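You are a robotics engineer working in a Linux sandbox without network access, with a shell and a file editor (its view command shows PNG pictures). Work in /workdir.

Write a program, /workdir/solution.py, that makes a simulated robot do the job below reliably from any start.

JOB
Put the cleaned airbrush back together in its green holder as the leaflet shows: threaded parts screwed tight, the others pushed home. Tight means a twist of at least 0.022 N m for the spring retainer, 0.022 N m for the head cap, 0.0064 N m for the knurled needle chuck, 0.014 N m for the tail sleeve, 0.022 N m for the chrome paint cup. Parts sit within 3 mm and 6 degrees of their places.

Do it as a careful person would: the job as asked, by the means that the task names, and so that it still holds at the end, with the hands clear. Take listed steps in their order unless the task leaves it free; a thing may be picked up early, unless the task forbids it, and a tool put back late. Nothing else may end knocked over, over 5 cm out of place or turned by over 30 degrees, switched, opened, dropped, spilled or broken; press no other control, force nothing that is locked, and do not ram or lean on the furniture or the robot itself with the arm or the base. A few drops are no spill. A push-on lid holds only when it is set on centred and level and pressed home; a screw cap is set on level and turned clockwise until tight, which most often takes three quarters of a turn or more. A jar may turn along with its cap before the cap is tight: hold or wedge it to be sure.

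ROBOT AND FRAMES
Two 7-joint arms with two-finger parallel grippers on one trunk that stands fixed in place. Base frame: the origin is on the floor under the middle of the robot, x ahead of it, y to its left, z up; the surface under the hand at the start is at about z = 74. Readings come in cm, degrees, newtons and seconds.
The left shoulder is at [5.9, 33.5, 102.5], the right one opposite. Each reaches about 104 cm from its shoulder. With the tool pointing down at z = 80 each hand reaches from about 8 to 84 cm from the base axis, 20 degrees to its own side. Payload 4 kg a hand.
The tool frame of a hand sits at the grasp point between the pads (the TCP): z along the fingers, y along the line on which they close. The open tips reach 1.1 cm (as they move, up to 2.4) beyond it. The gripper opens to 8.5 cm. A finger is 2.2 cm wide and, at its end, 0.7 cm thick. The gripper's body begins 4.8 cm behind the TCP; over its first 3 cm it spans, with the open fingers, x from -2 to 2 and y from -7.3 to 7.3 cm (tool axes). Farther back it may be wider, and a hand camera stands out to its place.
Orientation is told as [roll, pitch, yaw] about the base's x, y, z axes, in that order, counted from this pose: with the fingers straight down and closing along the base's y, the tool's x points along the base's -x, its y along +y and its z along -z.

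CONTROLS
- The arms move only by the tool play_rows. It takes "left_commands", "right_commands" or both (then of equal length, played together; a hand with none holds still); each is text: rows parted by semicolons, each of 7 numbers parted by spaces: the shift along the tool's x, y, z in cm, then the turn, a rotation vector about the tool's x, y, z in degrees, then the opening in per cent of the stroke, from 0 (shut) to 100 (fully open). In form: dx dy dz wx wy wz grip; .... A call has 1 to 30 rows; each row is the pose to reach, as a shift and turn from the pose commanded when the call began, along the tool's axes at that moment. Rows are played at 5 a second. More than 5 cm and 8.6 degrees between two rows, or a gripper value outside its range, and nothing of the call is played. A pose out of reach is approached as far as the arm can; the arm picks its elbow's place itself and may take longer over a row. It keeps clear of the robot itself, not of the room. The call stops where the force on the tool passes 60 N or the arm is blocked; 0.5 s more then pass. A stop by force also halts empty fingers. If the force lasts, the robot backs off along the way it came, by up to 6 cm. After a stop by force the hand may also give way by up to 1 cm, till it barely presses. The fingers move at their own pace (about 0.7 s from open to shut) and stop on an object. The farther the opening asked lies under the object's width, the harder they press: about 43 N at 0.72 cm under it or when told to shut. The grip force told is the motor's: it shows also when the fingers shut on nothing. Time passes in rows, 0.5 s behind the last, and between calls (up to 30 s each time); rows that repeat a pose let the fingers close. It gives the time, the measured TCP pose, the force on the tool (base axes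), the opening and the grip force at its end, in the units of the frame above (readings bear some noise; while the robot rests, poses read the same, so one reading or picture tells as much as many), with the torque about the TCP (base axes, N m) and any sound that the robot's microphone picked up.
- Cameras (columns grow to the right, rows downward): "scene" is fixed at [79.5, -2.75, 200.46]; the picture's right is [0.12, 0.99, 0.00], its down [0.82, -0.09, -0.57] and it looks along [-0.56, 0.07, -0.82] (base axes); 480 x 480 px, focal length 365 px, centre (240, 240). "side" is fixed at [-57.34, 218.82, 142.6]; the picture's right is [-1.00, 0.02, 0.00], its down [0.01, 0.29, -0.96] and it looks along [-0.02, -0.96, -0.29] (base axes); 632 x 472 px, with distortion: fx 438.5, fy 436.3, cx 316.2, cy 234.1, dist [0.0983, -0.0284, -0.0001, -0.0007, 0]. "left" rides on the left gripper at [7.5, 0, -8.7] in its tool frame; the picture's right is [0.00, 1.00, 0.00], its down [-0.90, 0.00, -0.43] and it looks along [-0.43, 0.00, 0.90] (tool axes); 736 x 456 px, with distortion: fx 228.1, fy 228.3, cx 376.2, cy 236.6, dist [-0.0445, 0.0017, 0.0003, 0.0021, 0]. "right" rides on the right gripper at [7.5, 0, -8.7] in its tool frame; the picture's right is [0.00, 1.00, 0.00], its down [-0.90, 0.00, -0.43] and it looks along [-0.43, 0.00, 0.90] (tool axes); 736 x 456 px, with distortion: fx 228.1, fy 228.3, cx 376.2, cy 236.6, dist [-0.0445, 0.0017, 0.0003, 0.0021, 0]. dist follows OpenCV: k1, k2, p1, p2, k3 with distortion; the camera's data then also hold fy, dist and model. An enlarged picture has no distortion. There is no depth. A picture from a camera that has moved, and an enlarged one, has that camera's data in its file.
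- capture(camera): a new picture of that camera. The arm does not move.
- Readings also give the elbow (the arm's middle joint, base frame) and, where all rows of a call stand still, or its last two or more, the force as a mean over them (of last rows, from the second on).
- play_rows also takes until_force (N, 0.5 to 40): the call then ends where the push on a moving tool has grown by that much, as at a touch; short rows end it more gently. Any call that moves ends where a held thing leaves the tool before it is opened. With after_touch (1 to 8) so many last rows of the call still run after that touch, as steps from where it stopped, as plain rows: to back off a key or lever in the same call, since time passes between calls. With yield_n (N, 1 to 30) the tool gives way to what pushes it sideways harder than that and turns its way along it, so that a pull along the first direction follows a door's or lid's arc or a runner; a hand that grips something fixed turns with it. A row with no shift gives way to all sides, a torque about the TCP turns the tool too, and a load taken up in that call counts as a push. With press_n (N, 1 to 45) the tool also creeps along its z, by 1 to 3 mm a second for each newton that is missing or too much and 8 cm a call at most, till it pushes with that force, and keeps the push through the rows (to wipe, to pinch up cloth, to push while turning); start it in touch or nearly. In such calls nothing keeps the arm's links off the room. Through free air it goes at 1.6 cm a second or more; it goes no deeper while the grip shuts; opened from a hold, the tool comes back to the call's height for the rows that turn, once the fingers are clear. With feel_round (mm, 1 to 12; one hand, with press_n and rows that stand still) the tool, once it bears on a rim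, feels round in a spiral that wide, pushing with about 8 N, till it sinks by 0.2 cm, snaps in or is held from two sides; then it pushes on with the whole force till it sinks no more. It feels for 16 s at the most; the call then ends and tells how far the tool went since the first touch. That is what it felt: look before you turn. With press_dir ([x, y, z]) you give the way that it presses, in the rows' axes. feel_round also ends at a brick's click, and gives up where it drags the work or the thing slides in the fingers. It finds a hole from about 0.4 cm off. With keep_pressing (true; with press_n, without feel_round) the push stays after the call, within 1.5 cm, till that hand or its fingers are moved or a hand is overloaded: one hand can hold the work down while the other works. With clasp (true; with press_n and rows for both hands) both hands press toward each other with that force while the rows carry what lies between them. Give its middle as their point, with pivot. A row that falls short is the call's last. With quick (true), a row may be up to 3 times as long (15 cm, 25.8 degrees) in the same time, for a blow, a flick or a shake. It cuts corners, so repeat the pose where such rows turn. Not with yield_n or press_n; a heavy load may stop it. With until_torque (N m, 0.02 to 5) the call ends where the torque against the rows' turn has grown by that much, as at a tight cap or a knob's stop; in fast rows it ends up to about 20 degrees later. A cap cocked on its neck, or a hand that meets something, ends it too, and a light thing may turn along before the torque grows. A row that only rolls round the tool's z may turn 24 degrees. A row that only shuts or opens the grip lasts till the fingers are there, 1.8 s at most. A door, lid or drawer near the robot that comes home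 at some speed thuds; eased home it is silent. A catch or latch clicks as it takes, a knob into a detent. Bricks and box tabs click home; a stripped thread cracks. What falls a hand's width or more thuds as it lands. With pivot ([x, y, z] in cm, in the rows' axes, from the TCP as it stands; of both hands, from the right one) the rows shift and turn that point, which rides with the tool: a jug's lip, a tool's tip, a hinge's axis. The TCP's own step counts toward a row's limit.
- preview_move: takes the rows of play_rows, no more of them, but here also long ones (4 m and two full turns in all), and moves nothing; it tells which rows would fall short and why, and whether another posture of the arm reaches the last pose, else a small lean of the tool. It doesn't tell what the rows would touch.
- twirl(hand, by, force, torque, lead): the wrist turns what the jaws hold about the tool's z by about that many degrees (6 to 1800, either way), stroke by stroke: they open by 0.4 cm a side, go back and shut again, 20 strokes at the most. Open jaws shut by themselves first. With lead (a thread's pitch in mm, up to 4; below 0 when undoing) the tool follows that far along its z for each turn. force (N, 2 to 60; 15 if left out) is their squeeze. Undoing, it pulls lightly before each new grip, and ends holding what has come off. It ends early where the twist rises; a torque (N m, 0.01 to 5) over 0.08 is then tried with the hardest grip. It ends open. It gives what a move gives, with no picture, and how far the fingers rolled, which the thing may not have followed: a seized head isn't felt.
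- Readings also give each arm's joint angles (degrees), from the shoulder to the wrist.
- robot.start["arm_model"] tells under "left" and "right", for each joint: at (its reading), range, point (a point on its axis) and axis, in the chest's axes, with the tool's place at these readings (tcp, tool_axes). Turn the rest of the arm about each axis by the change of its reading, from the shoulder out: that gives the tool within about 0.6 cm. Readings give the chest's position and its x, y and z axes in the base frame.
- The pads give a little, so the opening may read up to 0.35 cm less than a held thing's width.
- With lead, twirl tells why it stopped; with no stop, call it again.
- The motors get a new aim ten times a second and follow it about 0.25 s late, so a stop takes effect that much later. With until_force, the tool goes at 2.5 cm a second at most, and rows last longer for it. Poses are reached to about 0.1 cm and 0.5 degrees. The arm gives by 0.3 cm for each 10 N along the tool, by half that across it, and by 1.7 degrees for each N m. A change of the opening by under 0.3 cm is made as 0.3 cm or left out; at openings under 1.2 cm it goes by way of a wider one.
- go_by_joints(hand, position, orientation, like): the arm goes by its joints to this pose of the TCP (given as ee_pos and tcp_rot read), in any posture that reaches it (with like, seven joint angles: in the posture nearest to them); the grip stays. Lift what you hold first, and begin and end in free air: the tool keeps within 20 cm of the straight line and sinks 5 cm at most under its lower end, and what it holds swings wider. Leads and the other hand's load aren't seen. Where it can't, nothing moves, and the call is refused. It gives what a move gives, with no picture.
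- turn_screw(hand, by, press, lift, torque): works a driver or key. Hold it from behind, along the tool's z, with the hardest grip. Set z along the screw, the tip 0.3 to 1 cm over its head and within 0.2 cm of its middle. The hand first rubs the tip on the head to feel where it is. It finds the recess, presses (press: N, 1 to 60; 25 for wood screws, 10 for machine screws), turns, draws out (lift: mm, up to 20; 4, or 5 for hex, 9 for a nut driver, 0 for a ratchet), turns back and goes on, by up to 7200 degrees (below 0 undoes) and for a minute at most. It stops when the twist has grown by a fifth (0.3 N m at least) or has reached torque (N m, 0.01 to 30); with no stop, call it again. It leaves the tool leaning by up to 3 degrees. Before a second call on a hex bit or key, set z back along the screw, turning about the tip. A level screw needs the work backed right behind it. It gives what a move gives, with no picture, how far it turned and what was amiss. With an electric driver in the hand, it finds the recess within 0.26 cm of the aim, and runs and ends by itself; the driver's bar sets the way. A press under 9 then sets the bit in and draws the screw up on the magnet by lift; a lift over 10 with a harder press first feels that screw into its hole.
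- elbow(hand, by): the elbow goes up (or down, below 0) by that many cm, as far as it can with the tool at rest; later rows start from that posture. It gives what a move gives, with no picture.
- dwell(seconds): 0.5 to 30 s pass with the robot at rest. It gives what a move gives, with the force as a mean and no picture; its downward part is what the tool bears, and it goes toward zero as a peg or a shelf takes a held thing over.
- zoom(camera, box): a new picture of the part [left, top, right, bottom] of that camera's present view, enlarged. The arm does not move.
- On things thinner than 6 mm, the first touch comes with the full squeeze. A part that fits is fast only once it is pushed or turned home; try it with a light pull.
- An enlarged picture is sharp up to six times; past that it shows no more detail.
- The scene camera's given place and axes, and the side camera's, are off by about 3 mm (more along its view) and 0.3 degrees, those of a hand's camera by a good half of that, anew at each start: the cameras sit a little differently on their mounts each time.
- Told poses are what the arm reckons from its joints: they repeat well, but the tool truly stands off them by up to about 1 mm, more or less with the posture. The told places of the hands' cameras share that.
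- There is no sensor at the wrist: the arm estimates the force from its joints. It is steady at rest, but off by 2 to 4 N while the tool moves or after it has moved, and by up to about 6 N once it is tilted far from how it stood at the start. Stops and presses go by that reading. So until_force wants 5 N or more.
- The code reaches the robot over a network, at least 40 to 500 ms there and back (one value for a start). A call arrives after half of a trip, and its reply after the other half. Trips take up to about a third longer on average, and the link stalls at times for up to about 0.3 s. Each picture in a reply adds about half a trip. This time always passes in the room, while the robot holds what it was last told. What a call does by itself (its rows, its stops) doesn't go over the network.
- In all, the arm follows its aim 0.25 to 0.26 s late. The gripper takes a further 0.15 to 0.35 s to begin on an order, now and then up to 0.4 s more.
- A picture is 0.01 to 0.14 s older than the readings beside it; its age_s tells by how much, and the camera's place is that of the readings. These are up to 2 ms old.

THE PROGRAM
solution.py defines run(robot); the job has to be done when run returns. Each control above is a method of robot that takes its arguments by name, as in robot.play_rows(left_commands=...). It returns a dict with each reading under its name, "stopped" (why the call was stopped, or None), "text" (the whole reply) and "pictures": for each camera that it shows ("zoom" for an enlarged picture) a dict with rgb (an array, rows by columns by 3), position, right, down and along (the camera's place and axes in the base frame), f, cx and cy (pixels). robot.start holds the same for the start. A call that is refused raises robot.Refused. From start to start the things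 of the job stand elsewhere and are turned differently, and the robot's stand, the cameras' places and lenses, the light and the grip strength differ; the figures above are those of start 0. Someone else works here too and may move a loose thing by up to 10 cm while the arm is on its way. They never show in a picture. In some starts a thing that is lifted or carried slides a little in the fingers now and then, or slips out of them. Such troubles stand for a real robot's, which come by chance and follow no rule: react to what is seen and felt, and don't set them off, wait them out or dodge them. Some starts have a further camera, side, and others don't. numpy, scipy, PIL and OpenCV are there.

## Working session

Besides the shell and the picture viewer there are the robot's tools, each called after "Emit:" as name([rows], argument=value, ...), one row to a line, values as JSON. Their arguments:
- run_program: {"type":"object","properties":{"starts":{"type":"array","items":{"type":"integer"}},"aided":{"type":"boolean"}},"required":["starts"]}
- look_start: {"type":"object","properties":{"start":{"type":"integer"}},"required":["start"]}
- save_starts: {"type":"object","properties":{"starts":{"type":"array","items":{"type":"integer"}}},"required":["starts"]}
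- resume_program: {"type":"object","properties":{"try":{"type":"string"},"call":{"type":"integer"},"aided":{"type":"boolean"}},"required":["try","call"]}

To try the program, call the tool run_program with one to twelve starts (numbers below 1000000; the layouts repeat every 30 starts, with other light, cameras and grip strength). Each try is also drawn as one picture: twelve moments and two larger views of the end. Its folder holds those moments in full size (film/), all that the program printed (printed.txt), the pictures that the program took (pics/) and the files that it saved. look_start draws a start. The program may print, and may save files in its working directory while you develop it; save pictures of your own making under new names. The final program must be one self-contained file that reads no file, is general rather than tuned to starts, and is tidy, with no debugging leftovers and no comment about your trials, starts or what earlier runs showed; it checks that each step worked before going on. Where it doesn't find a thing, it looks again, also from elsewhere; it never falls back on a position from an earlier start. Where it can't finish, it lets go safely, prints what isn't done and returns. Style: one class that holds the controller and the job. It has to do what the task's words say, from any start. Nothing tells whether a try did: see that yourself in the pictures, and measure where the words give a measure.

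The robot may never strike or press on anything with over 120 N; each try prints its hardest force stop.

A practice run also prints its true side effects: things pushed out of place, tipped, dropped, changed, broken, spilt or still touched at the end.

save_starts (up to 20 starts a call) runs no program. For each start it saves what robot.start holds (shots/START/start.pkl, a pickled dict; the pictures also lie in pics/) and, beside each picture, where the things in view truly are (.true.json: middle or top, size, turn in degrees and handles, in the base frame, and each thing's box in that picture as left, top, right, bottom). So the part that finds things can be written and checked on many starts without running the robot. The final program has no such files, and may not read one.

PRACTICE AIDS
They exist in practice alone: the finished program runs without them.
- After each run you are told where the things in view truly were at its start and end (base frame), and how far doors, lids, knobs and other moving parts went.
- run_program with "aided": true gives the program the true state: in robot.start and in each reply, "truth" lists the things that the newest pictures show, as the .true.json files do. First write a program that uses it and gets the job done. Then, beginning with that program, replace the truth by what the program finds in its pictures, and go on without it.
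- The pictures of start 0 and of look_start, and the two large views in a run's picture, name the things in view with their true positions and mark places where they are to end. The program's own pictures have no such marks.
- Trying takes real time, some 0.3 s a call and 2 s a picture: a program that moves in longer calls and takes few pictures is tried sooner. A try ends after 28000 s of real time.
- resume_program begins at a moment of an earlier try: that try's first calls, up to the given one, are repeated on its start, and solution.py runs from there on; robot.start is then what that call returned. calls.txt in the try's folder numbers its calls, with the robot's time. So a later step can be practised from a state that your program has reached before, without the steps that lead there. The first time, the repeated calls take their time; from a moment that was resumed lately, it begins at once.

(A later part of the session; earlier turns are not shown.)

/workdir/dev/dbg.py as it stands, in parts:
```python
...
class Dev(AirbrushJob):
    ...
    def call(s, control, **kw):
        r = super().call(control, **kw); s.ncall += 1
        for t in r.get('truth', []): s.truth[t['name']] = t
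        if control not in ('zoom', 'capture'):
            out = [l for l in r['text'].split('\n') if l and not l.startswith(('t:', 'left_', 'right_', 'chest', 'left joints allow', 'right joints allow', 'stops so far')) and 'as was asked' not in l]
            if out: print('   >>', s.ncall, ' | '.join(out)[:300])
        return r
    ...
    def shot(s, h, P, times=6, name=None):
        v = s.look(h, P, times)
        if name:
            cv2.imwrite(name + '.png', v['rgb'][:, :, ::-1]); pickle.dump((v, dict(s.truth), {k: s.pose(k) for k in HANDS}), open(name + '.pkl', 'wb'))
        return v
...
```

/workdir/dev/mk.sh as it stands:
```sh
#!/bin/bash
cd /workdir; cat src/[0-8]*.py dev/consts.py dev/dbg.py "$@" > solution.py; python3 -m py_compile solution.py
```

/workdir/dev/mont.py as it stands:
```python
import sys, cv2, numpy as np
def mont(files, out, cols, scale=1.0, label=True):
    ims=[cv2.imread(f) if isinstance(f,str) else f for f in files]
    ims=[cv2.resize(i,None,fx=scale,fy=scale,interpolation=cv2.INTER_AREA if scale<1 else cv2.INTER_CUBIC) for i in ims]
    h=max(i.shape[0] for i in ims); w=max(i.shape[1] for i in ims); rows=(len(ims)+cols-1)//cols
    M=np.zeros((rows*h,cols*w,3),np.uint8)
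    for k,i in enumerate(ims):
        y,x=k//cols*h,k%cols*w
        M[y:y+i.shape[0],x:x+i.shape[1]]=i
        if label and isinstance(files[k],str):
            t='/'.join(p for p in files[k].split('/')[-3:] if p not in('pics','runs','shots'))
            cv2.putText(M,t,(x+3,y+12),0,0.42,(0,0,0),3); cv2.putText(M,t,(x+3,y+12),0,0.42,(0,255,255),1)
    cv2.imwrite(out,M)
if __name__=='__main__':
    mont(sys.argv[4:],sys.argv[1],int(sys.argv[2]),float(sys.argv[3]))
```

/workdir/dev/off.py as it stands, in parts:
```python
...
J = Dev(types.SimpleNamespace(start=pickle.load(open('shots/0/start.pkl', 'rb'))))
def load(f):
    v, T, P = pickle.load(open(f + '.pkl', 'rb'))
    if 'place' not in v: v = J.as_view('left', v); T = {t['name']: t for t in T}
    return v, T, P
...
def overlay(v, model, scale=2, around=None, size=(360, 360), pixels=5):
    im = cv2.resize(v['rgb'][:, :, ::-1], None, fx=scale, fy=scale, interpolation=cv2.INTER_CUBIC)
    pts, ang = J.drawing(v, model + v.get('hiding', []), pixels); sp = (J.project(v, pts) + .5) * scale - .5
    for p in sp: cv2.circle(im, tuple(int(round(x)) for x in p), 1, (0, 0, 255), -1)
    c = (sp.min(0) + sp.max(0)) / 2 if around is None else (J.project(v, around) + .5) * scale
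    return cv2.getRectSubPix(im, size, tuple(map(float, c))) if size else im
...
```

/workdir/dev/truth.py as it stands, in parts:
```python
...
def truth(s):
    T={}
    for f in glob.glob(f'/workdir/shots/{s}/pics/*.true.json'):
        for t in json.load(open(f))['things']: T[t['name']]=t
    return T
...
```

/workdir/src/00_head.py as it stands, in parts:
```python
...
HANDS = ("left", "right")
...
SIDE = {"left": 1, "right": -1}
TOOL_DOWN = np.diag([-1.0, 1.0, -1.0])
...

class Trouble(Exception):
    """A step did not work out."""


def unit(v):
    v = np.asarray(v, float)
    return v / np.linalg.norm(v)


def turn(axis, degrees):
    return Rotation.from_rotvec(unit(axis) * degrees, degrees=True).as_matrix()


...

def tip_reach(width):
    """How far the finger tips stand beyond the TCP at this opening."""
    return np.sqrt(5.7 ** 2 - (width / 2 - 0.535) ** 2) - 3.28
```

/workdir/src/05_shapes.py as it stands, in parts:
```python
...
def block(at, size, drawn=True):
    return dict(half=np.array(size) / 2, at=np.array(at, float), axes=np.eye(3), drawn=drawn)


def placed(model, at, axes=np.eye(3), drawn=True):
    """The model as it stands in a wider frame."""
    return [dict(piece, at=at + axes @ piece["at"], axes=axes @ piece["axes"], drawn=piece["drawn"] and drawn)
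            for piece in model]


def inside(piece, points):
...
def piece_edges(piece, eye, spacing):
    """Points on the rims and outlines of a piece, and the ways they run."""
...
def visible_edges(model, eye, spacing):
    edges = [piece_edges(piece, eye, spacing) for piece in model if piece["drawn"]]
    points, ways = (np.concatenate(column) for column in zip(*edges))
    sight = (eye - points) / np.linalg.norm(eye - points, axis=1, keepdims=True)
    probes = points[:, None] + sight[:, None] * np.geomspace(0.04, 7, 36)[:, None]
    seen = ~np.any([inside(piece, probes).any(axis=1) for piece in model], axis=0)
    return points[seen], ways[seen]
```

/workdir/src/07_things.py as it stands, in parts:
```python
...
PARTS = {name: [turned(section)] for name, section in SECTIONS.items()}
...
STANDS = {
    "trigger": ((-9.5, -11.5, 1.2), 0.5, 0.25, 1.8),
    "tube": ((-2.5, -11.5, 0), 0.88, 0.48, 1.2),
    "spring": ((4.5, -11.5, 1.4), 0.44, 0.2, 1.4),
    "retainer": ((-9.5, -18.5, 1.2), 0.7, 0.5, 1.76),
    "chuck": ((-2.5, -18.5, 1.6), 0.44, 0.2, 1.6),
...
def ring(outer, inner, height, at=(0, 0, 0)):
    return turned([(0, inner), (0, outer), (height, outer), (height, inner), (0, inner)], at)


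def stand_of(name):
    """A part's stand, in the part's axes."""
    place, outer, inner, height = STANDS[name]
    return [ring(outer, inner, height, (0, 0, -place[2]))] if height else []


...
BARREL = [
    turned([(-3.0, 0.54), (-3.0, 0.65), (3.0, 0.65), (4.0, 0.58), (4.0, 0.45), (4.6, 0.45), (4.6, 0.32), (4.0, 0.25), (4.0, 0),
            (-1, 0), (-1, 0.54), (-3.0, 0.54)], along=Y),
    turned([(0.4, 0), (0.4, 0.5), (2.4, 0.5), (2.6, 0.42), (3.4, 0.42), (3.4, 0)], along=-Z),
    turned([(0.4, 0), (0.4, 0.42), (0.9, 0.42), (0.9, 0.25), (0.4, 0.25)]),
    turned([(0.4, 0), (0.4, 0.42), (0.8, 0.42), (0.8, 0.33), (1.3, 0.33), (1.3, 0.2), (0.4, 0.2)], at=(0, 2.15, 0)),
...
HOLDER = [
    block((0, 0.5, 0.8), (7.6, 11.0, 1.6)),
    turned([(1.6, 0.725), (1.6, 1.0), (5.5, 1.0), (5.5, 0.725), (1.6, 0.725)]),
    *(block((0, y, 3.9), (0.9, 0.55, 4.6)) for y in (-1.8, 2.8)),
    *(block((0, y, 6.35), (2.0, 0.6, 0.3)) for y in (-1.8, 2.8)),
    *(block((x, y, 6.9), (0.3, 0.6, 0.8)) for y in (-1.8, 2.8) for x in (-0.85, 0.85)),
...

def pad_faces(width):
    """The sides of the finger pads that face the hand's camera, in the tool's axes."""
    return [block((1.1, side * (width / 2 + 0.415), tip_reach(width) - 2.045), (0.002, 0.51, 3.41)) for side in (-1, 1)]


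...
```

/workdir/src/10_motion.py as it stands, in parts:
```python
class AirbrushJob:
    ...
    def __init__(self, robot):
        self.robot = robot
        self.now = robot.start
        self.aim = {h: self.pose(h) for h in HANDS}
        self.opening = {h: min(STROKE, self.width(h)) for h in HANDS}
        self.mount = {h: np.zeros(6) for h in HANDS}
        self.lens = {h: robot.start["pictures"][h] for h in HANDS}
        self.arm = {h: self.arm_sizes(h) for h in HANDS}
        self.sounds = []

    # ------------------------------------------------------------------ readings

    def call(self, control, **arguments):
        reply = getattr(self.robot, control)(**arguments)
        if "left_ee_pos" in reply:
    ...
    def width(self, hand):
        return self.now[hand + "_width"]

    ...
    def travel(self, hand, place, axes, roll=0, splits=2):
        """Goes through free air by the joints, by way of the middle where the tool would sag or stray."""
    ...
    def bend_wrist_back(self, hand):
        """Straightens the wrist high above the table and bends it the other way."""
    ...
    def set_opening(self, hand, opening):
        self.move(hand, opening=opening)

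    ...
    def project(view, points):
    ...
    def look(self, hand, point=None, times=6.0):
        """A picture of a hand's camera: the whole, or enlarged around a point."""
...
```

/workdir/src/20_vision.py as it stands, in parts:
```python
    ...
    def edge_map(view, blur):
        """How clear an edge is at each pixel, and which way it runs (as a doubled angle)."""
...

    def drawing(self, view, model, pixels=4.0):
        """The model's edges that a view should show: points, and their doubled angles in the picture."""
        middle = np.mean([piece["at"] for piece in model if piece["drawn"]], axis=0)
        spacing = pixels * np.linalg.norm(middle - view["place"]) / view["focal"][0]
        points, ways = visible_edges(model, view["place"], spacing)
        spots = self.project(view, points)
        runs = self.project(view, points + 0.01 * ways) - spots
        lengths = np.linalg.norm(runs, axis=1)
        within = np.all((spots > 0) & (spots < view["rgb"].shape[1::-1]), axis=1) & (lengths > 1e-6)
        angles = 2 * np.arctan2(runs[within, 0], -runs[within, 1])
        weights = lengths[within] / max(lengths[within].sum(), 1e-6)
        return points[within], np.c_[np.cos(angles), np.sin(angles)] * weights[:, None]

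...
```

```bash
cd /workdir; python3 - <<'EOF'
s=open('src/00_head.py').read()
s=s.replace('''

class Trouble''','''
TABLE_TOP = 74.0
BOARD_TOP = 74.9
UPRIGHT = np.eye(3)


class Trouble''')
s=s.replace('''def tip_reach''','''def spun(rotation):
    return Rotation.from_rotvec(rotation, degrees=True).as_matrix()


def lattice(ways, counts):
    """Even steps along each of the ways, that many to either side."""
    spans = [np.linspace(-1, 1, 2 * int(count) + 1) for count in counts]
    return np.stack(np.meshgrid(*spans), axis=-1).reshape(-1, len(ways)) @ ways if spans else np.zeros((1, 3))


def tip_reach''')
open('src/00_head.py','w').write(s)
s=open('src/05_shapes.py').read()
s=s.replace("def placed(model, at, axes=np.eye(3), drawn=True)","def placed(model, at, axes=UPRIGHT, drawn=True)")
s=s.replace("axes=np.eye(3), drawn=drawn)","axes=UPRIGHT, drawn=drawn)")
s=s.replace('''    probes = points[:, None] + sight[:, None] * np.geomspace(0.04, 7, 36)[:, None]
    seen = ~np.any([inside(piece, probes).any(axis=1) for piece in model], axis=0)
    return points[seen], ways[seen]
''','''    probes = points[:, None] + sight[:, None] * np.geomspace(0.04, 12, 44)[:, None]
    seen = ~np.any([inside(piece, probes).any(axis=1) for piece in model], axis=0)
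    return points[seen], ways[seen]


def skin(model, spacing=0.3):
    """Points spread over the outside of a model."""
    eyes = [20 * unit(way) for way in ((1, 0, 0.1), (0, 1, 0.1), (0.1, 0, 1))]
    return np.concatenate([piece_edges(piece, piece["at"] + eye, spacing)[0] for piece in model for eye in eyes])
''')
open('src/05_shapes.py','w').write(s)

s=open('src/20_vision.py').read()
s=s[:s.index("    def drawing(")]+'''    def drawing(self, view, model, pixels):
        """The model's edges that a view should show: points, and their doubled angles in the picture.

        The view may name things that hide the model, and the part of it that counts.
        """
        middle = np.mean([piece["at"] for piece in model if piece["drawn"]], axis=0)
        spacing = pixels * np.linalg.norm(middle - view["place"]) / view["focal"][0]
        points, ways = visible_edges(model + view.get("hiding", []), view["place"], spacing)
        spots = self.project(view, points)
        runs = self.project(view, points + 0.01 * ways) - spots
        lengths = np.linalg.norm(runs, axis=1)
        within = np.all((spots > 0) & (spots < view["rgb"].shape[1::-1]), axis=1) & (lengths > 1e-6)
        if "near" in view:
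            within &= np.linalg.norm(points - view["near"][0], axis=1) < view["near"][1]
        angles = 2 * np.arctan2(runs[within, 0], -runs[within, 1])
        weights = lengths[within] / max(lengths[within].sum(), 1e-6)
        return points[within], np.c_[np.cos(angles), np.sin(angles)] * weights[:, None]

    def agreement(self, view, spots, angles, blur):
        """How well the picture's edges agree with drawn ones: near 1 at best, about 0 by chance."""
        if not len(angles):
            return np.zeros(spots.shape[:-2])
        flat = spots.reshape(-1, len(angles), 2).astype(np.float32)
        found = np.concatenate([cv2.remap(self.edge_map(view, blur), flat[k:k + 20000], None, cv2.INTER_LINEAR)
                                for k in range(0, len(flat), 20000)])
        return (found.reshape(len(flat), -1) @ angles.ravel().astype(np.float32)).reshape(spots.shape[:-2])

    def sweep(self, views, model, at, shifts, blur):
        """The model's agreement with the views at each of these small shifts from where it stands."""
        total = np.zeros(len(shifts))
        for view in views:
            points, angles = self.drawing(view, model, 3 * blur)
            moves = (self.project(view, at + shifts) - self.project(view, at)) / blur
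            low = np.floor(moves.min(axis=0))
            grid = np.stack(np.meshgrid(*(np.arange(a, b + 2) for a, b in zip(low, moves.max(axis=0)))), axis=-1)
            spots = self.project(view, points).astype(np.float32) + (grid[:, :, None] * blur).astype(np.float32)
            total += ndimage.map_coordinates(self.agreement(view, spots, angles, blur), (moves - low).T[::-1], order=1)
        return total / len(views)

    def fit(self, views, model, at, axes, shifts, turns=(), guesses=None):
        """Finds a model near a pose. Gives its place, its axes and how well it agrees with the views.

        shifts are the ways in which it may stand off, each as long as it may be off; turns are
        rotation vectors about its middle, likewise. Guessed poses take the place of the turns' steps.
        """
        shifts, turns = np.reshape(shifts, (-1, 3)), np.reshape(turns, (-1, 3))
        outside = skin([piece for piece in model if piece["drawn"]], 0.1)
        middle = (outside.min(axis=0) + outside.max(axis=0)) / 2
        model, size = placed(model, -middle), np.linalg.norm(outside - middle, axis=1).max()
        pixel = min(np.linalg.norm(at - view["place"]) / view["focal"][0] for view in views)
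        spans = np.r_[np.linalg.norm(shifts, axis=1), np.radians(np.linalg.norm(turns, axis=1)) * size] / pixel
        for blur in (2.0, 3.0, 4.5, 7.0):
            counts = np.ceil(spans / blur / np.r_[[1.2] * len(shifts), [3.0] * len(turns)])
            if np.prod(2 * counts[:len(shifts)] + 1) < 60000 and (guesses or np.prod(2 * counts[len(shifts):] + 1) < 60):
                break
        offsets, options = lattice(shifts, counts[:len(shifts)]), []
        poses = [(place + turned_axes @ middle, turned_axes) for place, turned_axes in guesses or []]
        for place, tried in poses or [(at + axes @ middle, spun(step) @ axes) for step in lattice(turns, counts[len(shifts):])]:
            scores = self.sweep(views, placed(model, place, tried), place, offsets, blur)
            options.append((place + offsets[scores.argmax()], tried, scores.max()))
        moves = np.r_[np.c_[shifts, 0 * shifts], np.c_[0 * turns, turns]] / spans[:, None]
        options = sorted(options, key=lambda option: -option[2])[:3]
        at, axes, _ = max((self.polish(views, model, *option[:2], moves, blur) for option in options), key=lambda option: option[2])
        at, axes, score = self.polish(views, model, at, axes, moves, 2.0)
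        at, axes, _ = self.polish(views, model, at, axes, moves, 1.2)
        return at - axes @ middle, axes, score

    def polish(self, views, model, at, axes, moves, blur):
        """Climbs to the best agreement; moves are shifts and turns of about a pixel."""
        drawings = [self.drawing(view, placed(model, at, axes), 2 * blur) for view in views]

        def mismatch(amounts):
            move = amounts @ moves
            return -np.mean([self.agreement(view, self.project(view, at + move[:3] + (points - at) @ spun(move[3:]).T), angles, blur)
                             for view, (points, angles) in zip(views, drawings)])

        simplex = np.r_[np.zeros((1, len(moves))), np.eye(len(moves)) * blur]
        best = optimize.minimize(mismatch, simplex[0], method="Nelder-Mead",
                                 options=dict(initial_simplex=simplex, xatol=0.1, fatol=1e-4))
        move = best.x @ moves
        return at + move[:3], spun(move[3:]) @ axes, -best.fun

    def calibrate(self, hand):
        """Learns how a hand's camera sits on its mount from where it shows the finger pads."""
        self.mount[hand] = np.zeros(6)
        self.move(hand, opening=2.2, rest=2)
        place, axes = self.pose(hand)
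        view = self.look(hand, place + axes @ [1.1, 0, 0.3])
        x, y, z = axes.T
        at, seen, score = self.fit([view], pad_faces(self.width(hand)), place, axes,
                                   [0.7 * x, 0.6 * y, 0.3 * unit(place - view["place"])], [0.3 * x, 0.3 * z])
        if score < 0.6:
            raise Trouble(f"the {hand} camera doesn't show its fingers clearly")
        camera, camera_axes = view["told"]
        back = axes @ seen.T
        slant = Rotation.from_matrix(camera_axes.T @ back @ camera_axes).as_rotvec(degrees=True)
        self.mount[hand] = np.r_[camera_axes.T @ (place + back @ (camera - at) - camera), slant]
'''
open('src/20_vision.py','w').write(s)

s=open('src/07_things.py').read()
s=s.replace('''def pad_faces''','''MODELS = dict(PARTS, barrel=BARREL, holder=HOLDER)

# The board's origin is the middle of its top; x points away from the robot and y along it.
MAT_MIDDLE, MAT_SIZE = np.array([-1.85, -3.65, 0]), np.array([21.8, 52.7, 0.002])
BOARD_SIZE = np.array([28.0, 72.0])
FIXTURES = [ring(1.0, 0.58, 0.3, (-6, 18.7, 0)), ring(1.5, 1.22, 1.06, (2, 18.7, 0)),
            *(piece for name in STANDS for piece in placed(stand_of(name), np.array(STANDS[name][0])))]


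def pad_faces''')
open('src/07_things.py','w').write(s)
s=open('src/10_motion.py').read()
s=s.replace('''        self.sounds = []
''','''        self.sounds = []
        self.board = None
        self.loose = {}
        self.holding = {h: None for h in HANDS}
        self.fitted = []
''')
open('src/10_motion.py','w').write(s)
EOF
cat > src/30_survey.py <<'EOF'

    # ----------------------------------------------------------- finding things

    def on_board(self, u, v, height=0.0):
        origin, axes = self.board
        return origin + np.stack(np.broadcast_arrays(u, v, height), axis=-1) @ axes.T

    def board_place(self, point):
        origin, axes = self.board
        return (point - origin) @ axes

    def ground(self, points):
        """The height of what lies under these points: the board or the table."""
        over = np.all(np.abs(self.board_place(points)[..., :2]) < BOARD_SIZE / 2, axis=-1)
        return np.where(over, BOARD_TOP, TABLE_TOP)

    def flattened(self, view, points):
        """The colours that a view shows at a grid of points; black where it shows none."""
        return cv2.remap(view["rgb"], self.project(view, points).astype(np.float32), None, cv2.INTER_LINEAR).astype(np.float32)

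    def find_mat(self, views):
        """The board's rough pose, from the blue mat on it."""
        xs, ys = np.meshgrid(np.arange(15, 85, 0.25), np.arange(-65, 65, 0.25))
        points = np.stack([xs, ys, np.full_like(xs, BOARD_TOP)], axis=-1)
        plans = [self.flattened(view, points) for view in views]
        blue = np.any([plan[..., 2] - plan[..., 0] > 0.05 * plan.sum(axis=-1) + 6 for plan in plans], axis=0)
        patches, count = ndimage.label(ndimage.binary_opening(blue, iterations=3))
        if not count:
            return None
        mat = points[patches == np.bincount(patches.ravel())[1:].argmax() + 1]
        middle, size, angle = cv2.minAreaRect(mat[:, :2].astype(np.float32))
        if np.abs(sorted(size) - MAT_SIZE[:2]).max() > 2.5:
            return None
        axes = turn(Z, (angle + 90 * (size[0] > size[1]) + 90) % 180 - 90)
        return np.r_[middle, BOARD_TOP] - axes @ MAT_MIDDLE, axes

    def find_board(self):
        for ahead in (36, 48, 28):
            for hand in HANDS:
                self.travel(hand, [ahead, 24 * SIDE[hand], 104], TOOL_DOWN)
            self.board = self.find_mat([self.look(hand) for hand in HANDS])
            if self.board:
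                break
        else:
            raise Trouble("the board is not to be seen")
        for hand in HANDS:
            self.go_home(hand)
            self.calibrate(hand)
        self.loose = {name: (self.on_board(*STANDS[name][0]), UPRIGHT) for name in STANDS}

    def go_home(self, hand, aside=17):
        self.travel(hand, self.on_board(2, aside * SIDE[hand], 29), TOOL_DOWN)

    def overview(self):
        """A picture of each half of the board, from which the board's own pose is renewed."""
        for hand in HANDS:
            self.go_home(hand)
        views = [self.look(hand, self.on_board(-3, 15 * SIDE[hand]), 2.1) for hand in HANDS]
        model = FIXTURES + [block(MAT_MIDDLE, MAT_SIZE)]
        at, axes, score = self.fit(views, model, *self.board, [2 * X, 2 * Y], [2 * Z])
        if score > 0.25:
            self.board = at, axes
        return views

    def scenery(self, without=(), drawn=False):
        """The pieces of everything whose place is known."""
        pieces = placed(FIXTURES, *self.board, drawn)
        for name, pose in self.loose.items():
            if name not in without:
                pieces += placed(self.model(name), *pose, drawn)
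        return pieces

    def model(self, name):
        return MODELS[name]

    def odd_spots(self, view, hand, size, known):
        """Places on a hand's half where something of about this size stands out, the plainest first."""
        us, vs = np.meshgrid(np.arange(-21, 16, 0.2), np.arange(-4, 40, 0.2) * SIDE[hand], indexing="ij")
        points = self.on_board(us, vs)
        plan = cv2.GaussianBlur(self.flattened(view, points), (0, 0), 0.8)
        plain = ndimage.median_filter(plan, size=(1, int(11 * size) + 10, 1), mode="nearest")
        odd = np.minimum(np.linalg.norm(plan - plain, axis=-1) / (plain.mean(axis=-1) + 30), 0.5)
        covered = np.zeros(view["rgb"].shape, np.uint8)
        for piece in known:
            hull = cv2.convexHull(np.round(self.project(view, skin([piece], 0.15))).astype(np.int32))
            cv2.fillPoly(covered, [hull], (1, 1, 1))
        free = self.flattened(dict(view, rgb=1 - cv2.dilate(covered, np.ones((7, 7), np.uint8))), points)[..., 0]
        strength = cv2.GaussianBlur(odd * free, (0, 0), max(1.5, size * 1.3))
        peaks = (strength == ndimage.maximum_filter(strength, int(5 * size) + 3)) & (strength > 0.03)
        return [(strength[k], points[k], view) for k in map(tuple, np.argwhere(peaks))]

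    def resting_poses(self, name, spot, eye):
        """The ways in which a thing may lie so that it shows at this spot."""
        if name == "holder":
            attitudes = [turn(Z, yaw) for yaw in range(0, 360, 5)]
        elif name == "barrel":
            attitudes = [turn(Z, yaw) @ turn(Y, 90) for yaw in range(0, 360, 6)]
        else:
            tilts = {"cup": (0, 69, 94, 180), "lid": (0, 18, 40, 65, 90, 128, 155, 180)}.get(name, (0, 80, 95, 180))
            attitudes = [turn(Z, yaw) @ turn(Y, tilt) for tilt in tilts
                         for yaw in np.arange(0, 360, 14 / (np.sin(np.radians(tilt)) + 0.01))]
        outside, poses = skin(MODELS[name]), []
        for axes in attitudes:
            points = outside @ axes.T
            middle = points.mean(axis=0) if name != "holder" else 1.6 * Z
            height = self.ground(spot) + middle[2] - points[:, 2].min()
            poses.append((spot + (eye - spot) * (height - spot[2]) / (eye - spot)[2] - middle, axes))
        return poses

    def search(self, name, views):
        """The likely poses of a thing anywhere in the overview, the likeliest first."""
        size = min(np.ptp(skin(MODELS[name]), axis=0).max(), 11 if name == "holder" else 3)
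        known = self.scenery(without=[name])
        spots = [spot for hand, view in zip(HANDS, views) for spot in self.odd_spots(view, hand, size, known)]
        turns = [10 * Z] if name in ("holder", "barrel") else [10 * X, 10 * Y, 10 * Z]
        reach = {"holder": 3.0, "barrel": 3.0}.get(name, 1.3)
        found = []
        for _, spot, view in sorted(spots, key=lambda spot: -spot[0])[:2 if name == "holder" else 6]:
            guesses = self.resting_poses(name, spot, view["place"])
            found.append(self.fit([view], MODELS[name], *guesses[0], [reach * X, reach * Y], turns, guesses))
        return sorted(found, key=lambda option: -option[2])
EOF
cat > dev/e1.py <<'EOF'
def run(robot):
    j = Dev(robot)
    for h in HANDS: j.bend_wrist_back(h)
    j.find_board(); b0 = j.board; V = j.overview()
    for v in V:
        for k in [k for k in v if isinstance(k, tuple)]: del v[k]
    pickle.dump((V, j.truth, j.board, j.loose, j.mount), open('over.pkl', 'wb'))
    print(b0[0], j.board[0], np.degrees(np.arctan2(j.board[1][1, 0], j.board[1][0, 0])).round(1), j.mount)
    if abs(j.board[0][0] - 42) < .6 and abs(j.board[0][1] + 11.5) < .6:
        T = lambda n: np.array([t for k, t in j.truth.items() if n in k][0]['centre']); h = L
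        j.go_home(R, 35); j.set_opening(h, 8.5)
        for n, z, t in (('barrel', 86, 4), ('holder', 90, 3), ('chrome', 85, 6), ('cup lid', 85, 6)):
            P = T(n); j.move(h, j.aim[h][0] * [1, 1, 0] + Z * 93); j.move(h, [*P[:2], 93])
            for d in (-70, 0, 70):
                j.move(h, [*P[:2], z], turn(Z, d) @ TOOL_DOWN, rest=2); j.shot(h, P, t, f'p_{n.split()[-1]}_{d}')
EOF
dev/mk.sh dev/x.py dev/e1.py
```

```text
(no output)
```

Emit:
run_program(starts=[7,0,3,4,5,10,12], aided=true)

```text
start 7: the program ran to its end; ended at 137 s after 56 calls; force stops 0; side effects: none; picture: runs/045_start7/film.png
truly, at the start (base frame, cm): airbrush holder middle [43.0, -11.5, 78.5], turned -90.0 degrees; bare airbrush barrel middle [32.7, -11.8, 75.5], turned 0.0 degrees; return spring middle [46.5, -23.0, 77.0], turned -90.0 degrees; trigger button middle [32.5, -23.0, 77.1], turned -90.0 degrees; needle tube middle [39.5, -23.0, 77.1], turned -90.0 degrees; spring retainer middle [32.5, -30.0, 76.9], turned -90.0 degrees; brass nozzle middle [36.0, 0.0, 77.3], turned -90.0 degrees; head cap middle [44.0, 0.0, 77.2], turned -90.0 degrees; long needle middle [39.5, -36.9, 80.8], turned -90.0 degrees; knurled needle chuck middle [39.5, -30.0, 77.1], turned -90.0 degrees; tail sleeve middle [46.5, -30.0, 77.7], turned -90.0 degrees; chrome paint cup middle [41.3, 6.8, 76.0], turned 75.0 degrees; paint cup lid middle [53.5, -14.4, 75.8], turned -143.0 degrees; airbrush board middle [42.0, -11.5, 76.7], turned -90.0 degrees; airbrush leaflet middle [70.2, -2.8, 87.3], turned -98.0 degrees; orange t-shirt middle [67.3, -65.2, 77.6], its own corners (two of the hem, then the upper outer ends) [[67.8, -73.1, 74.5], [66.9, -65.9, 74.5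], [77.1, -60.2, 74.5], [59.6, -70.7, 74.5]], the middle of its top edge [69.6, -56.8, 74.9], 21% lying open
truly, at the end (base frame, cm): airbrush holder middle [43.0, -11.5, 78.5], turned -90.0 degrees; bare airbrush barrel middle [32.7, -11.8, 75.5], turned 0.0 degrees; return spring middle [46.5, -23.0, 77.0], turned -90.0 degrees; trigger button middle [32.5, -23.0, 77.1], turned -90.0 degrees; needle tube middle [39.5, -23.0, 77.1], turned -90.0 degrees; spring retainer middle [32.5, -30.0, 76.9], turned -90.0 degrees; brass nozzle middle [36.0, 0.0, 77.3], turned -90.0 degrees; head cap middle [44.0, 0.0, 77.2], turned -90.0 degrees; long needle middle [39.5, -36.9, 80.8], turned -90.0 degrees; knurled needle chuck middle [39.5, -30.0, 77.1], turned -90.0 degrees; tail sleeve middle [46.5, -30.0, 77.7], turned -90.0 degrees; chrome paint cup middle [41.3, 6.8, 76.0], turned 75.0 degrees; paint cup lid middle [53.5, -14.4, 75.8], turned -143.0 degrees; airbrush board middle [42.0, -11.5, 76.7], turned -90.0 degrees; airbrush leaflet middle [70.2, -2.8, 87.3], turned -98.0 degrees; orange t-shirt middle [67.3, -65.2, 77.6], its own corners (two of the hem, then the upper outer ends) [[67.8, -73.1, 74.5], [66.9, -65.9, 74.5], [77.1, -60.2, 74.5], [59.6, -70.7, 74.5]], the middle of its top edge [69.6, -56.8, 74.9], 21% lying open
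[ 42.1  -11.22  74.9 ] [ 42.07 -11.21  74.9 ] 0.3 {'left': array([ 0.01,  0.05, -0.18,  0.  , -0.04, -0.13]), 'right': array([ 0.04, -0.14, -0.08, -0.  , -0.1 , -0.1 ])}

start 0: the program ran to its end; ended at 66 s after 22 calls; force stops 0; side effects: none; picture: runs/045_start0/film.png
truly, at the start (base frame, cm): airbrush holder middle [44.7, -6.0, 78.5], turned -172.0 degrees; bare airbrush barrel middle [32.7, -6.8, 75.5], turned 0.0 degrees; return spring middle [46.5, -18.0, 77.0], turned -90.0 degrees; trigger button middle [32.5, -18.0, 77.1], turned -90.0 degrees; needle tube middle [39.5, -18.0, 77.1], turned -90.0 degrees; spring retainer middle [32.5, -25.0, 76.9], turned -90.0 degrees; brass nozzle middle [36.0, 5.0, 77.3], turned -90.0 degrees; head cap middle [44.0, 5.0, 77.2], turned -90.0 degrees; long needle middle [39.5, -31.9, 80.8], turned -90.0 degrees; knurled needle chuck middle [39.5, -25.0, 77.1], turned -90.0 degrees; tail sleeve middle [46.5, -25.0, 77.7], turned -90.0 degrees; chrome paint cup middle [27.1, -8.5, 75.4], turned -174.0 degrees; paint cup lid middle [30.4, 20.1, 75.8], turned -154.0 degrees; airbrush leaflet middle [69.0, -12.2, 87.3], turned -87.0 degrees; orange t-shirt middle [67.3, -60.2, 77.6], its own corners (two of the hem, then the upper outer ends) [[67.8, -68.1, 74.5], [66.9, -60.9, 74.5], [77.1, -55.2, 74.5], [59.6, -65.7, 74.5]], the middle of its top edge [69.6, -51.8, 74.9], 21% lying open; shirt basket middle [68.2, -60.5, 77.5], turned 0.0 degrees
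truly, at the end (base frame, cm): airbrush holder middle [44.7, -6.0, 78.5], turned -172.0 degrees; bare airbrush barrel middle [32.7, -6.8, 75.5], turned 0.0 degrees; return spring middle [46.5, -18.0, 77.0], turned -90.0 degrees; trigger button middle [32.5, -18.0, 77.1], turned -90.0 degrees; needle tube middle [39.5, -18.0, 77.1], turned -90.0 degrees; spring retainer middle [32.5, -25.0, 76.9], turned -90.0 degrees; brass nozzle middle [36.0, 5.0, 77.3], turned -90.0 degrees; head cap middle [44.0, 5.0, 77.2], turned -90.0 degrees; long needle middle [39.5, -31.9, 80.8], turned -90.0 degrees; knurled needle chuck middle [39.5, -25.0, 77.1], turned -90.0 degrees; tail sleeve middle [46.5, -25.0, 77.7], turned -90.0 degrees; chrome paint cup middle [27.1, -8.5, 75.4], turned -174.0 degrees; paint cup lid middle [30.4, 20.1, 75.8], turned -154.0 degrees; airbrush board middle [42.0, -6.5, 76.7], turned -90.0 degrees; airbrush leaflet middle [69.0, -12.2, 87.3], turned -87.0 degrees
[42.1  -5.72 74.9 ] [41.87 -6.17 74.9 ] 0.0 {'left': array([-0.02, -0.08,  0.02,  0.  , -0.02, -0.09]), 'right': array([-0.19, -0.22, -0.1 , -0.  , -0.24, -0.02])}

start 3: the program crashed; ended at 21 s after 3 calls; force stops 0; side effects: none; picture: runs/045_start3/film.png
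truly, at the start (base frame, cm): airbrush holder middle [46.3, 8.5, 78.5], turned 168.0 degrees; bare airbrush barrel middle [32.7, 8.2, 75.5], turned 0.0 degrees; return spring middle [46.5, -3.0, 77.0], turned -90.0 degrees; trigger button middle [32.5, -3.0, 77.1], turned -90.0 degrees; needle tube middle [39.5, -3.0, 77.1], turned -90.0 degrees; spring retainer middle [32.5, -10.0, 76.9], turned -90.0 degrees; head cap middle [44.0, 20.0, 77.2], turned -90.0 degrees; long needle middle [39.4, -16.9, 80.8], turned -90.0 degrees; knurled needle chuck middle [39.5, -10.0, 77.1], turned -90.0 degrees; tail sleeve middle [46.5, -10.0, 77.7], turned -90.0 degrees; chrome paint cup middle [29.6, 1.4, 76.0], turned 19.0 degrees; paint cup lid middle [25.8, 16.4, 75.4], turned -92.0 degrees; airbrush board middle [42.0, 8.5, 76.7], turned -90.0 degrees; airbrush leaflet middle [70.4, 7.6, 87.3], turned -90.0 degrees
truly, at the end (base frame, cm): airbrush holder middle [46.3, 8.5, 78.5], turned 168.0 degrees; bare airbrush barrel middle [32.7, 8.2, 75.5], turned 0.0 degrees; return spring middle [46.5, -3.0, 77.0], turned -90.0 degrees; trigger button middle [32.5, -3.0, 77.1], turned -90.0 degrees; needle tube middle [39.5, -3.0, 77.1], turned -90.0 degrees; spring retainer middle [32.5, -10.0, 76.9], turned -90.0 degrees; head cap middle [44.0, 20.0, 77.2], turned -90.0 degrees; long needle middle [39.4, -16.9, 80.8], turned -90.0 degrees; knurled needle chuck middle [39.5, -10.0, 77.1], turned -90.0 degrees; tail sleeve middle [46.5, -10.0, 77.7], turned -90.0 degrees; chrome paint cup middle [29.6, 1.4, 76.0], turned 19.0 degrees; paint cup lid middle [25.8, 16.4, 75.4], turned -92.0 degrees; airbrush board middle [42.0, 8.5, 76.7], turned -90.0 degrees; airbrush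 leaflet middle [70.4, 7.6, 87.3], turned -90.0 degrees
Traceback (most recent call last):
  File "solution.py", line 389, in hop
    reply = self.call("go_by_joints", hand=hand, position=place.tolist(), orientation=angles.tolist(),
  File "solution.py", line 718, in call
    r = super().call(control, **kw); s.ncall += 1
  File "solution.py", line 248, in call
    reply = getattr(self.robot, control)(**arguments)
Refused: it found no way there; nothing moved

During handling of the above exception, another exception occurred:

Traceback (most recent call last):
  File "solution.py", line 777, in run
    for h in HANDS: j.bend_wrist_back(h)
                    ~~~~~~~~~~~~~~~~~^^^
  File "solution.py", line 423, in bend_wrist_back
    self.hop(hand, np.r_[back[:5], -25, back[6]])
    ~~~~~~~~^^^^^^^^^^^^^^^^^^^^^^^^^^^^^^^^^^^^^
  File "solution.py", line 392, in hop
    raise Trouble(str(refusal))
<run_path>.Trouble: it found no way there; nothing moved

start 4: the program ran to its end; ended at 87 s after 22 calls; force stops 0; side effects: none; picture: runs/045_start4/film.png
truly, at the start (base frame, cm): airbrush holder middle [47.1, -6.1, 78.5], turned 28.0 degrees; bare airbrush barrel middle [32.7, -6.8, 75.5], turned 0.0 degrees; return spring middle [46.5, -18.0, 77.0], turned -90.0 degrees; trigger button middle [32.5, -18.0, 77.1], turned -90.0 degrees; needle tube middle [39.5, -18.0, 77.1], turned -90.0 degrees; spring retainer middle [32.5, -25.0, 76.9], turned -90.0 degrees; brass nozzle middle [36.0, 5.0, 77.3], turned -90.0 degrees; head cap middle [44.0, 5.0, 77.2], turned -90.0 degrees; long needle middle [39.5, -31.9, 80.8], turned -90.0 degrees; knurled needle chuck middle [39.5, -25.0, 77.1], turned -90.0 degrees; tail sleeve middle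 [46.5, -25.0, 77.7], turned -90.0 degrees; chrome paint cup middle [29.7, 16.6, 76.0], turned 140.0 degrees; paint cup lid middle [25.0, 8.0, 75.0], turned 67.0 degrees; airbrush board middle [42.0, -6.5, 76.7], turned -90.0 degrees; airbrush leaflet middle [71.1, -7.5, 87.3], turned -83.0 degrees
truly, at the end (base frame, cm): airbrush holder middle [47.1, -6.1, 78.5], turned 28.0 degrees; bare airbrush barrel middle [32.7, -6.8, 75.5], turned 0.0 degrees; return spring middle [46.5, -18.0, 77.0], turned -90.0 degrees; trigger button middle [32.5, -18.0, 77.1], turned -90.0 degrees; needle tube middle [39.5, -18.0, 77.1], turned -90.0 degrees; spring retainer middle [32.5, -25.0, 76.9], turned -90.0 degrees; brass nozzle middle [36.0, 5.0, 77.3], turned -90.0 degrees; head cap middle [44.0, 5.0, 77.2], turned -90.0 degrees; long needle middle [39.5, -31.9, 80.8], turned -90.0 degrees; knurled needle chuck middle [39.5, -25.0, 77.1], turned -90.0 degrees; tail sleeve middle [46.5, -25.0, 77.7], turned -90.0 degrees; chrome paint cup middle [29.7, 16.6, 76.0], turned 140.0 degrees; paint cup lid middle [25.0, 8.0, 75.0], turned 67.0 degrees; airbrush board middle [42.0, -6.5, 76.7], turned -90.0 degrees; airbrush leaflet middle [71.1, -7.5, 87.3], turned -83.0 degrees
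   >> 1 head pan, tilt: [-15.7, 63.5]
   >> 2 head pan, tilt: [-15.7, 63.5]
   >> 3 head pan, tilt: [-15.7, 63.5]
   >> 4 head pan, tilt: [-15.7, 63.5]
   >> 5 head pan, tilt: [-15.7, 63.5]
   >> 6 head pan, tilt: [-15.7, 63.5]
   >> 7 head pan, tilt: [-15.7, 63.5]
   >> 8 head pan, tilt: [-15.7, 63.5]
   >> 9 head pan, tilt: [-15.7, 63.5]
   >> 10 head pan, tilt: [-15.7, 63.5]
   >> 13 head pan, tilt: [-15.7, 63.5]
   >> 14 head pan, tilt: [-15.7, 63.5]
   >> 16 head pan, tilt: [-15.7, 63.5]
   >> 17 head pan, tilt: [-15.7, 63.5]
   >> 19 head pan, tilt: [-15.7, 63.5]
   >> 20 head pan, tilt: [-15.7, 63.5]
[42.1  -6.47 74.9 ] [41.99 -6.09 74.9 ] 0.0 {'left': array([ 0.02, -0.08,  0.21,  0.01,  0.29, -0.15]), 'right': array([ 0.17, -0.1 ,  0.1 ,  0.  ,  0.08, -0.06])}

start 5: the program ran to its end; ended at 90 s after 22 calls; force stops 0; side effects: none; picture: runs/045_start5/film.png
truly, at the start (base frame, cm): airbrush holder middle [54.7, -6.9, 78.5], turned -68.0 degrees; bare airbrush barrel middle [42.7, -6.8, 75.5], turned 0.0 degrees; trigger button middle [42.5, -18.0, 77.1], turned -90.0 degrees; needle tube middle [49.5, -18.0, 77.1], turned -90.0 degrees; spring retainer middle [42.5, -25.0, 76.9], turned -90.0 degrees; head cap middle [54.0, 5.0, 77.2], turned -90.0 degrees; long needle middle [49.5, -31.9, 80.8], turned -90.0 degrees; knurled needle chuck middle [49.5, -25.0, 77.1], turned -90.0 degrees; tail sleeve middle [56.5, -25.0, 77.7], turned -90.0 degrees; chrome paint cup middle [59.6, 6.7, 76.0], turned -111.0 degrees; paint cup lid middle [46.7, 14.0, 76.0], turned -154.0 degrees; airbrush board middle [52.0, -6.5, 76.7], turned -90.0 degrees; airbrush leaflet middle [79.6, -0.9, 87.3], turned -96.0 degrees
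truly, at the end (base frame, cm): airbrush holder middle [54.7, -6.9, 78.5], turned -68.0 degrees; bare airbrush barrel middle [42.7, -6.8, 75.5], turned 0.0 degrees; return spring middle [56.5, -18.0, 77.0], turned -90.0 degrees; trigger button middle [42.5, -18.0, 77.1], turned -90.0 degrees; needle tube middle [49.5, -18.0, 77.1], turned -90.0 degrees; spring retainer middle [42.5, -25.0, 76.9], turned -90.0 degrees; brass nozzle middle [46.0, 5.0, 77.3], turned -90.0 degrees; head cap middle [54.0, 5.0, 77.2], turned -90.0 degrees; long needle middle [49.5, -31.9, 80.8], turned -90.0 degrees; knurled needle chuck middle [49.5, -25.0, 77.1], turned -90.0 degrees; tail sleeve middle [56.5, -25.0, 77.7], turned -90.0 degrees; chrome paint cup middle [59.6, 6.7, 76.0], turned -111.0 degrees; paint cup lid middle [46.7, 14.0, 76.0], turned -154.0 degrees; airbrush board middle [52.0, -6.5, 76.7], turned -90.0 degrees; airbrush leaflet middle [79.6, -0.9, 87.3], turned -96.0 degrees
[51.85 -5.97 74.9 ] [51.88 -6.23 74.9 ] -0.2 {'left': array([-0.12, -0.02, -0.5 ,  0.  , -0.04,  0.08]), 'right': array([ 0.04, -0.15, -0.11,  0.  , -0.06, -0.11])}

start 10: the program ran to its end; ended at 80 s after 22 calls; force stops 0; side effects: none; picture: runs/045_start10/film.png
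truly, at the start (base frame, cm): airbrush holder middle [45.8, -3.1, 78.5], turned 93.0 degrees; bare airbrush barrel middle [32.7, -1.8, 75.5], turned 0.0 degrees; return spring middle [46.5, -13.0, 77.0], turned -90.0 degrees; trigger button middle [32.5, -13.0, 77.1], turned -90.0 degrees; needle tube middle [39.5, -13.0, 77.1], turned -90.0 degrees; spring retainer middle [32.5, -20.0, 76.9], turned -90.0 degrees; brass nozzle middle [36.0, 10.0, 77.3], turned -90.0 degrees; head cap middle [44.0, 10.0, 77.2], turned -90.0 degrees; long needle middle [39.5, -26.9, 80.8], turned -90.0 degrees; knurled needle chuck middle [39.5, -20.0, 77.1], turned -90.0 degrees; tail sleeve middle [46.5, -20.0, 77.7], turned -90.0 degrees; chrome paint cup middle [37.7, 23.9, 76.0], turned 126.0 degrees; paint cup lid middle [24.1, 12.6, 74.9], turned 173.0 degrees; airbrush leaflet middle [69.9, -3.7, 87.3], turned -98.0 degrees; airbrush board middle [42.0, -1.5, 76.7], turned -90.0 degrees
truly, at the end (base frame, cm): airbrush holder middle [45.8, -3.1, 78.5], turned 93.0 degrees; bare airbrush barrel middle [32.7, -1.8, 75.5], turned 0.0 degrees; return spring middle [46.5, -13.0, 77.0], turned -90.0 degrees; trigger button middle [32.5, -13.0, 77.1], turned -90.0 degrees; needle tube middle [39.5, -13.0, 77.1], turned -90.0 degrees; spring retainer middle [32.5, -20.0, 76.9], turned -90.0 degrees; brass nozzle middle [36.0, 10.0, 77.3], turned -90.0 degrees; head cap middle [44.0, 10.0, 77.2], turned -90.0 degrees; long needle middle [39.5, -26.9, 80.8], turned -90.0 degrees; knurled needle chuck middle [39.5, -20.0, 77.1], turned -90.0 degrees; tail sleeve middle [46.5, -20.0, 77.7], turned -90.0 degrees; chrome paint cup middle [37.7, 23.9, 76.0], turned 126.0 degrees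; paint cup lid middle [24.1, 12.6, 74.9], turned 173.0 degrees; airbrush board middle [42.0, -1.5, 76.7], turned -90.0 degrees; airbrush leaflet middle [69.9, -3.7, 87.3], turned -98.0 degrees
[41.98 -1.23 74.9 ] [41.87 -1.22 74.9 ] 0.2 {'left': array([-0.11, -0.09,  0.04, -0.  , -0.04, -0.06]), 'right': array([ 0.06, -0.17,  0.08,  0.  ,  0.12, -0.07])}

start 12: the program ran to its end; ended at 81 s after 22 calls; force stops 0; side effects: none; picture: runs/045_start12/film.png
truly, at the start (base frame, cm): airbrush holder middle [55.8, -5.3, 78.5], turned -131.0 degrees; bare airbrush barrel middle [42.7, -6.8, 75.5], turned 0.0 degrees; return spring middle [56.5, -18.0, 77.0], turned -90.0 degrees; trigger button middle [42.5, -18.0, 77.1], turned -90.0 degrees; needle tube middle [49.5, -18.0, 77.1], turned -90.0 degrees; spring retainer middle [42.5, -25.0, 76.9], turned -90.0 degrees; brass nozzle middle [46.0, 5.0, 77.3], turned -90.0 degrees; head cap middle [54.0, 5.0, 77.2], turned -90.0 degrees; long needle middle [49.5, -31.9, 80.8], turned -90.0 degrees; knurled needle chuck middle [49.5, -25.0, 77.1], turned -90.0 degrees; tail sleeve middle [56.5, -25.0, 77.7], turned -90.0 degrees; chrome paint cup middle [39.3, -17.9, 76.0], turned -36.0 degrees; paint cup lid middle [38.5, 3.2, 75.8], turned 173.0 degrees; airbrush board middle [52.0, -6.5, 76.7], turned -90.0 degrees; airbrush leaflet middle [80.5, -2.8, 87.3], turned -82.0 degrees
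truly, at the end (base frame, cm): airbrush holder middle [55.8, -5.3, 78.5], turned -131.0 degrees; bare airbrush barrel middle [42.7, -6.8, 75.5], turned 0.0 degrees; return spring middle [56.5, -18.0, 77.0], turned -90.0 degrees; trigger button middle [42.5, -18.0, 77.1], turned -90.0 degrees; needle tube middle [49.5, -18.0, 77.1], turned -90.0 degrees; spring retainer middle [42.5, -25.0, 76.9], turned -90.0 degrees; brass nozzle middle [46.0, 5.0, 77.3], turned -90.0 degrees; head cap middle [54.0, 5.0, 77.2], turned -90.0 degrees; long needle middle [49.5, -31.9, 80.8], turned -90.0 degrees; knurled needle chuck middle [49.5, -25.0, 77.1], turned -90.0 degrees; tail sleeve middle [56.5, -25.0, 77.7], turned -90.0 degrees; chrome paint cup middle [39.3, -17.9, 76.0], turned -36.0 degrees; paint cup lid middle [38.5, 3.2, 75.8], turned 173.0 degrees; airbrush board middle [52.0, -6.5, 76.7], turned -90.0 degrees; airbrush leaflet middle [80.5, -2.8, 87.3], turned -82.0 degrees
[51.6  -6.47 74.9 ] [51.9  -6.12 74.9 ] -0.0 {'left': array([-0.03,  0.2 ,  0.08,  0.  ,  0.61, -1.27]), 'right': array([-0.01,  0.04, -0.1 ,  0.  ,  0.05,  0.01])}
```

```bash
cd /workdir; sed -i "s/'stops so far'))/'stops so far', 'head pan'))/" dev/dbg.py; ls runs/045_start12/pics; cat > /tmp/t.py <<'EOF'
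exec(open('/workdir/dev/off.py').read())
V,T,J.board,J.loose,J.mount=pickle.load(open('runs/045_start4/over.pkl','rb'))
ims=[overlay(v,placed(FIXTURES+[block(MAT_MIDDLE,MAT_SIZE)],*J.board),1,size=None,pixels=4) for v in V]
ims+=[cv2.imread(f) for f in sorted(glob.glob('runs/045_start12/pics/*zoom*.png'))[:2]]
mont(ims,'v/m1.png',2)
EOF
python3 /tmp/t.py
```

```text
000_left.json
000_left.png
000_right.json
000_right.png
000_scene.json
000_scene.png
000_side.json
000_side.png
016_left.json
016_left.png
017_right.json
017_right.png
021_zoom.json
021_zoom.png
025_zoom.json
025_zoom.png
028_zoom.json
028_zoom.png
029_zoom.json
029_zoom.png
```

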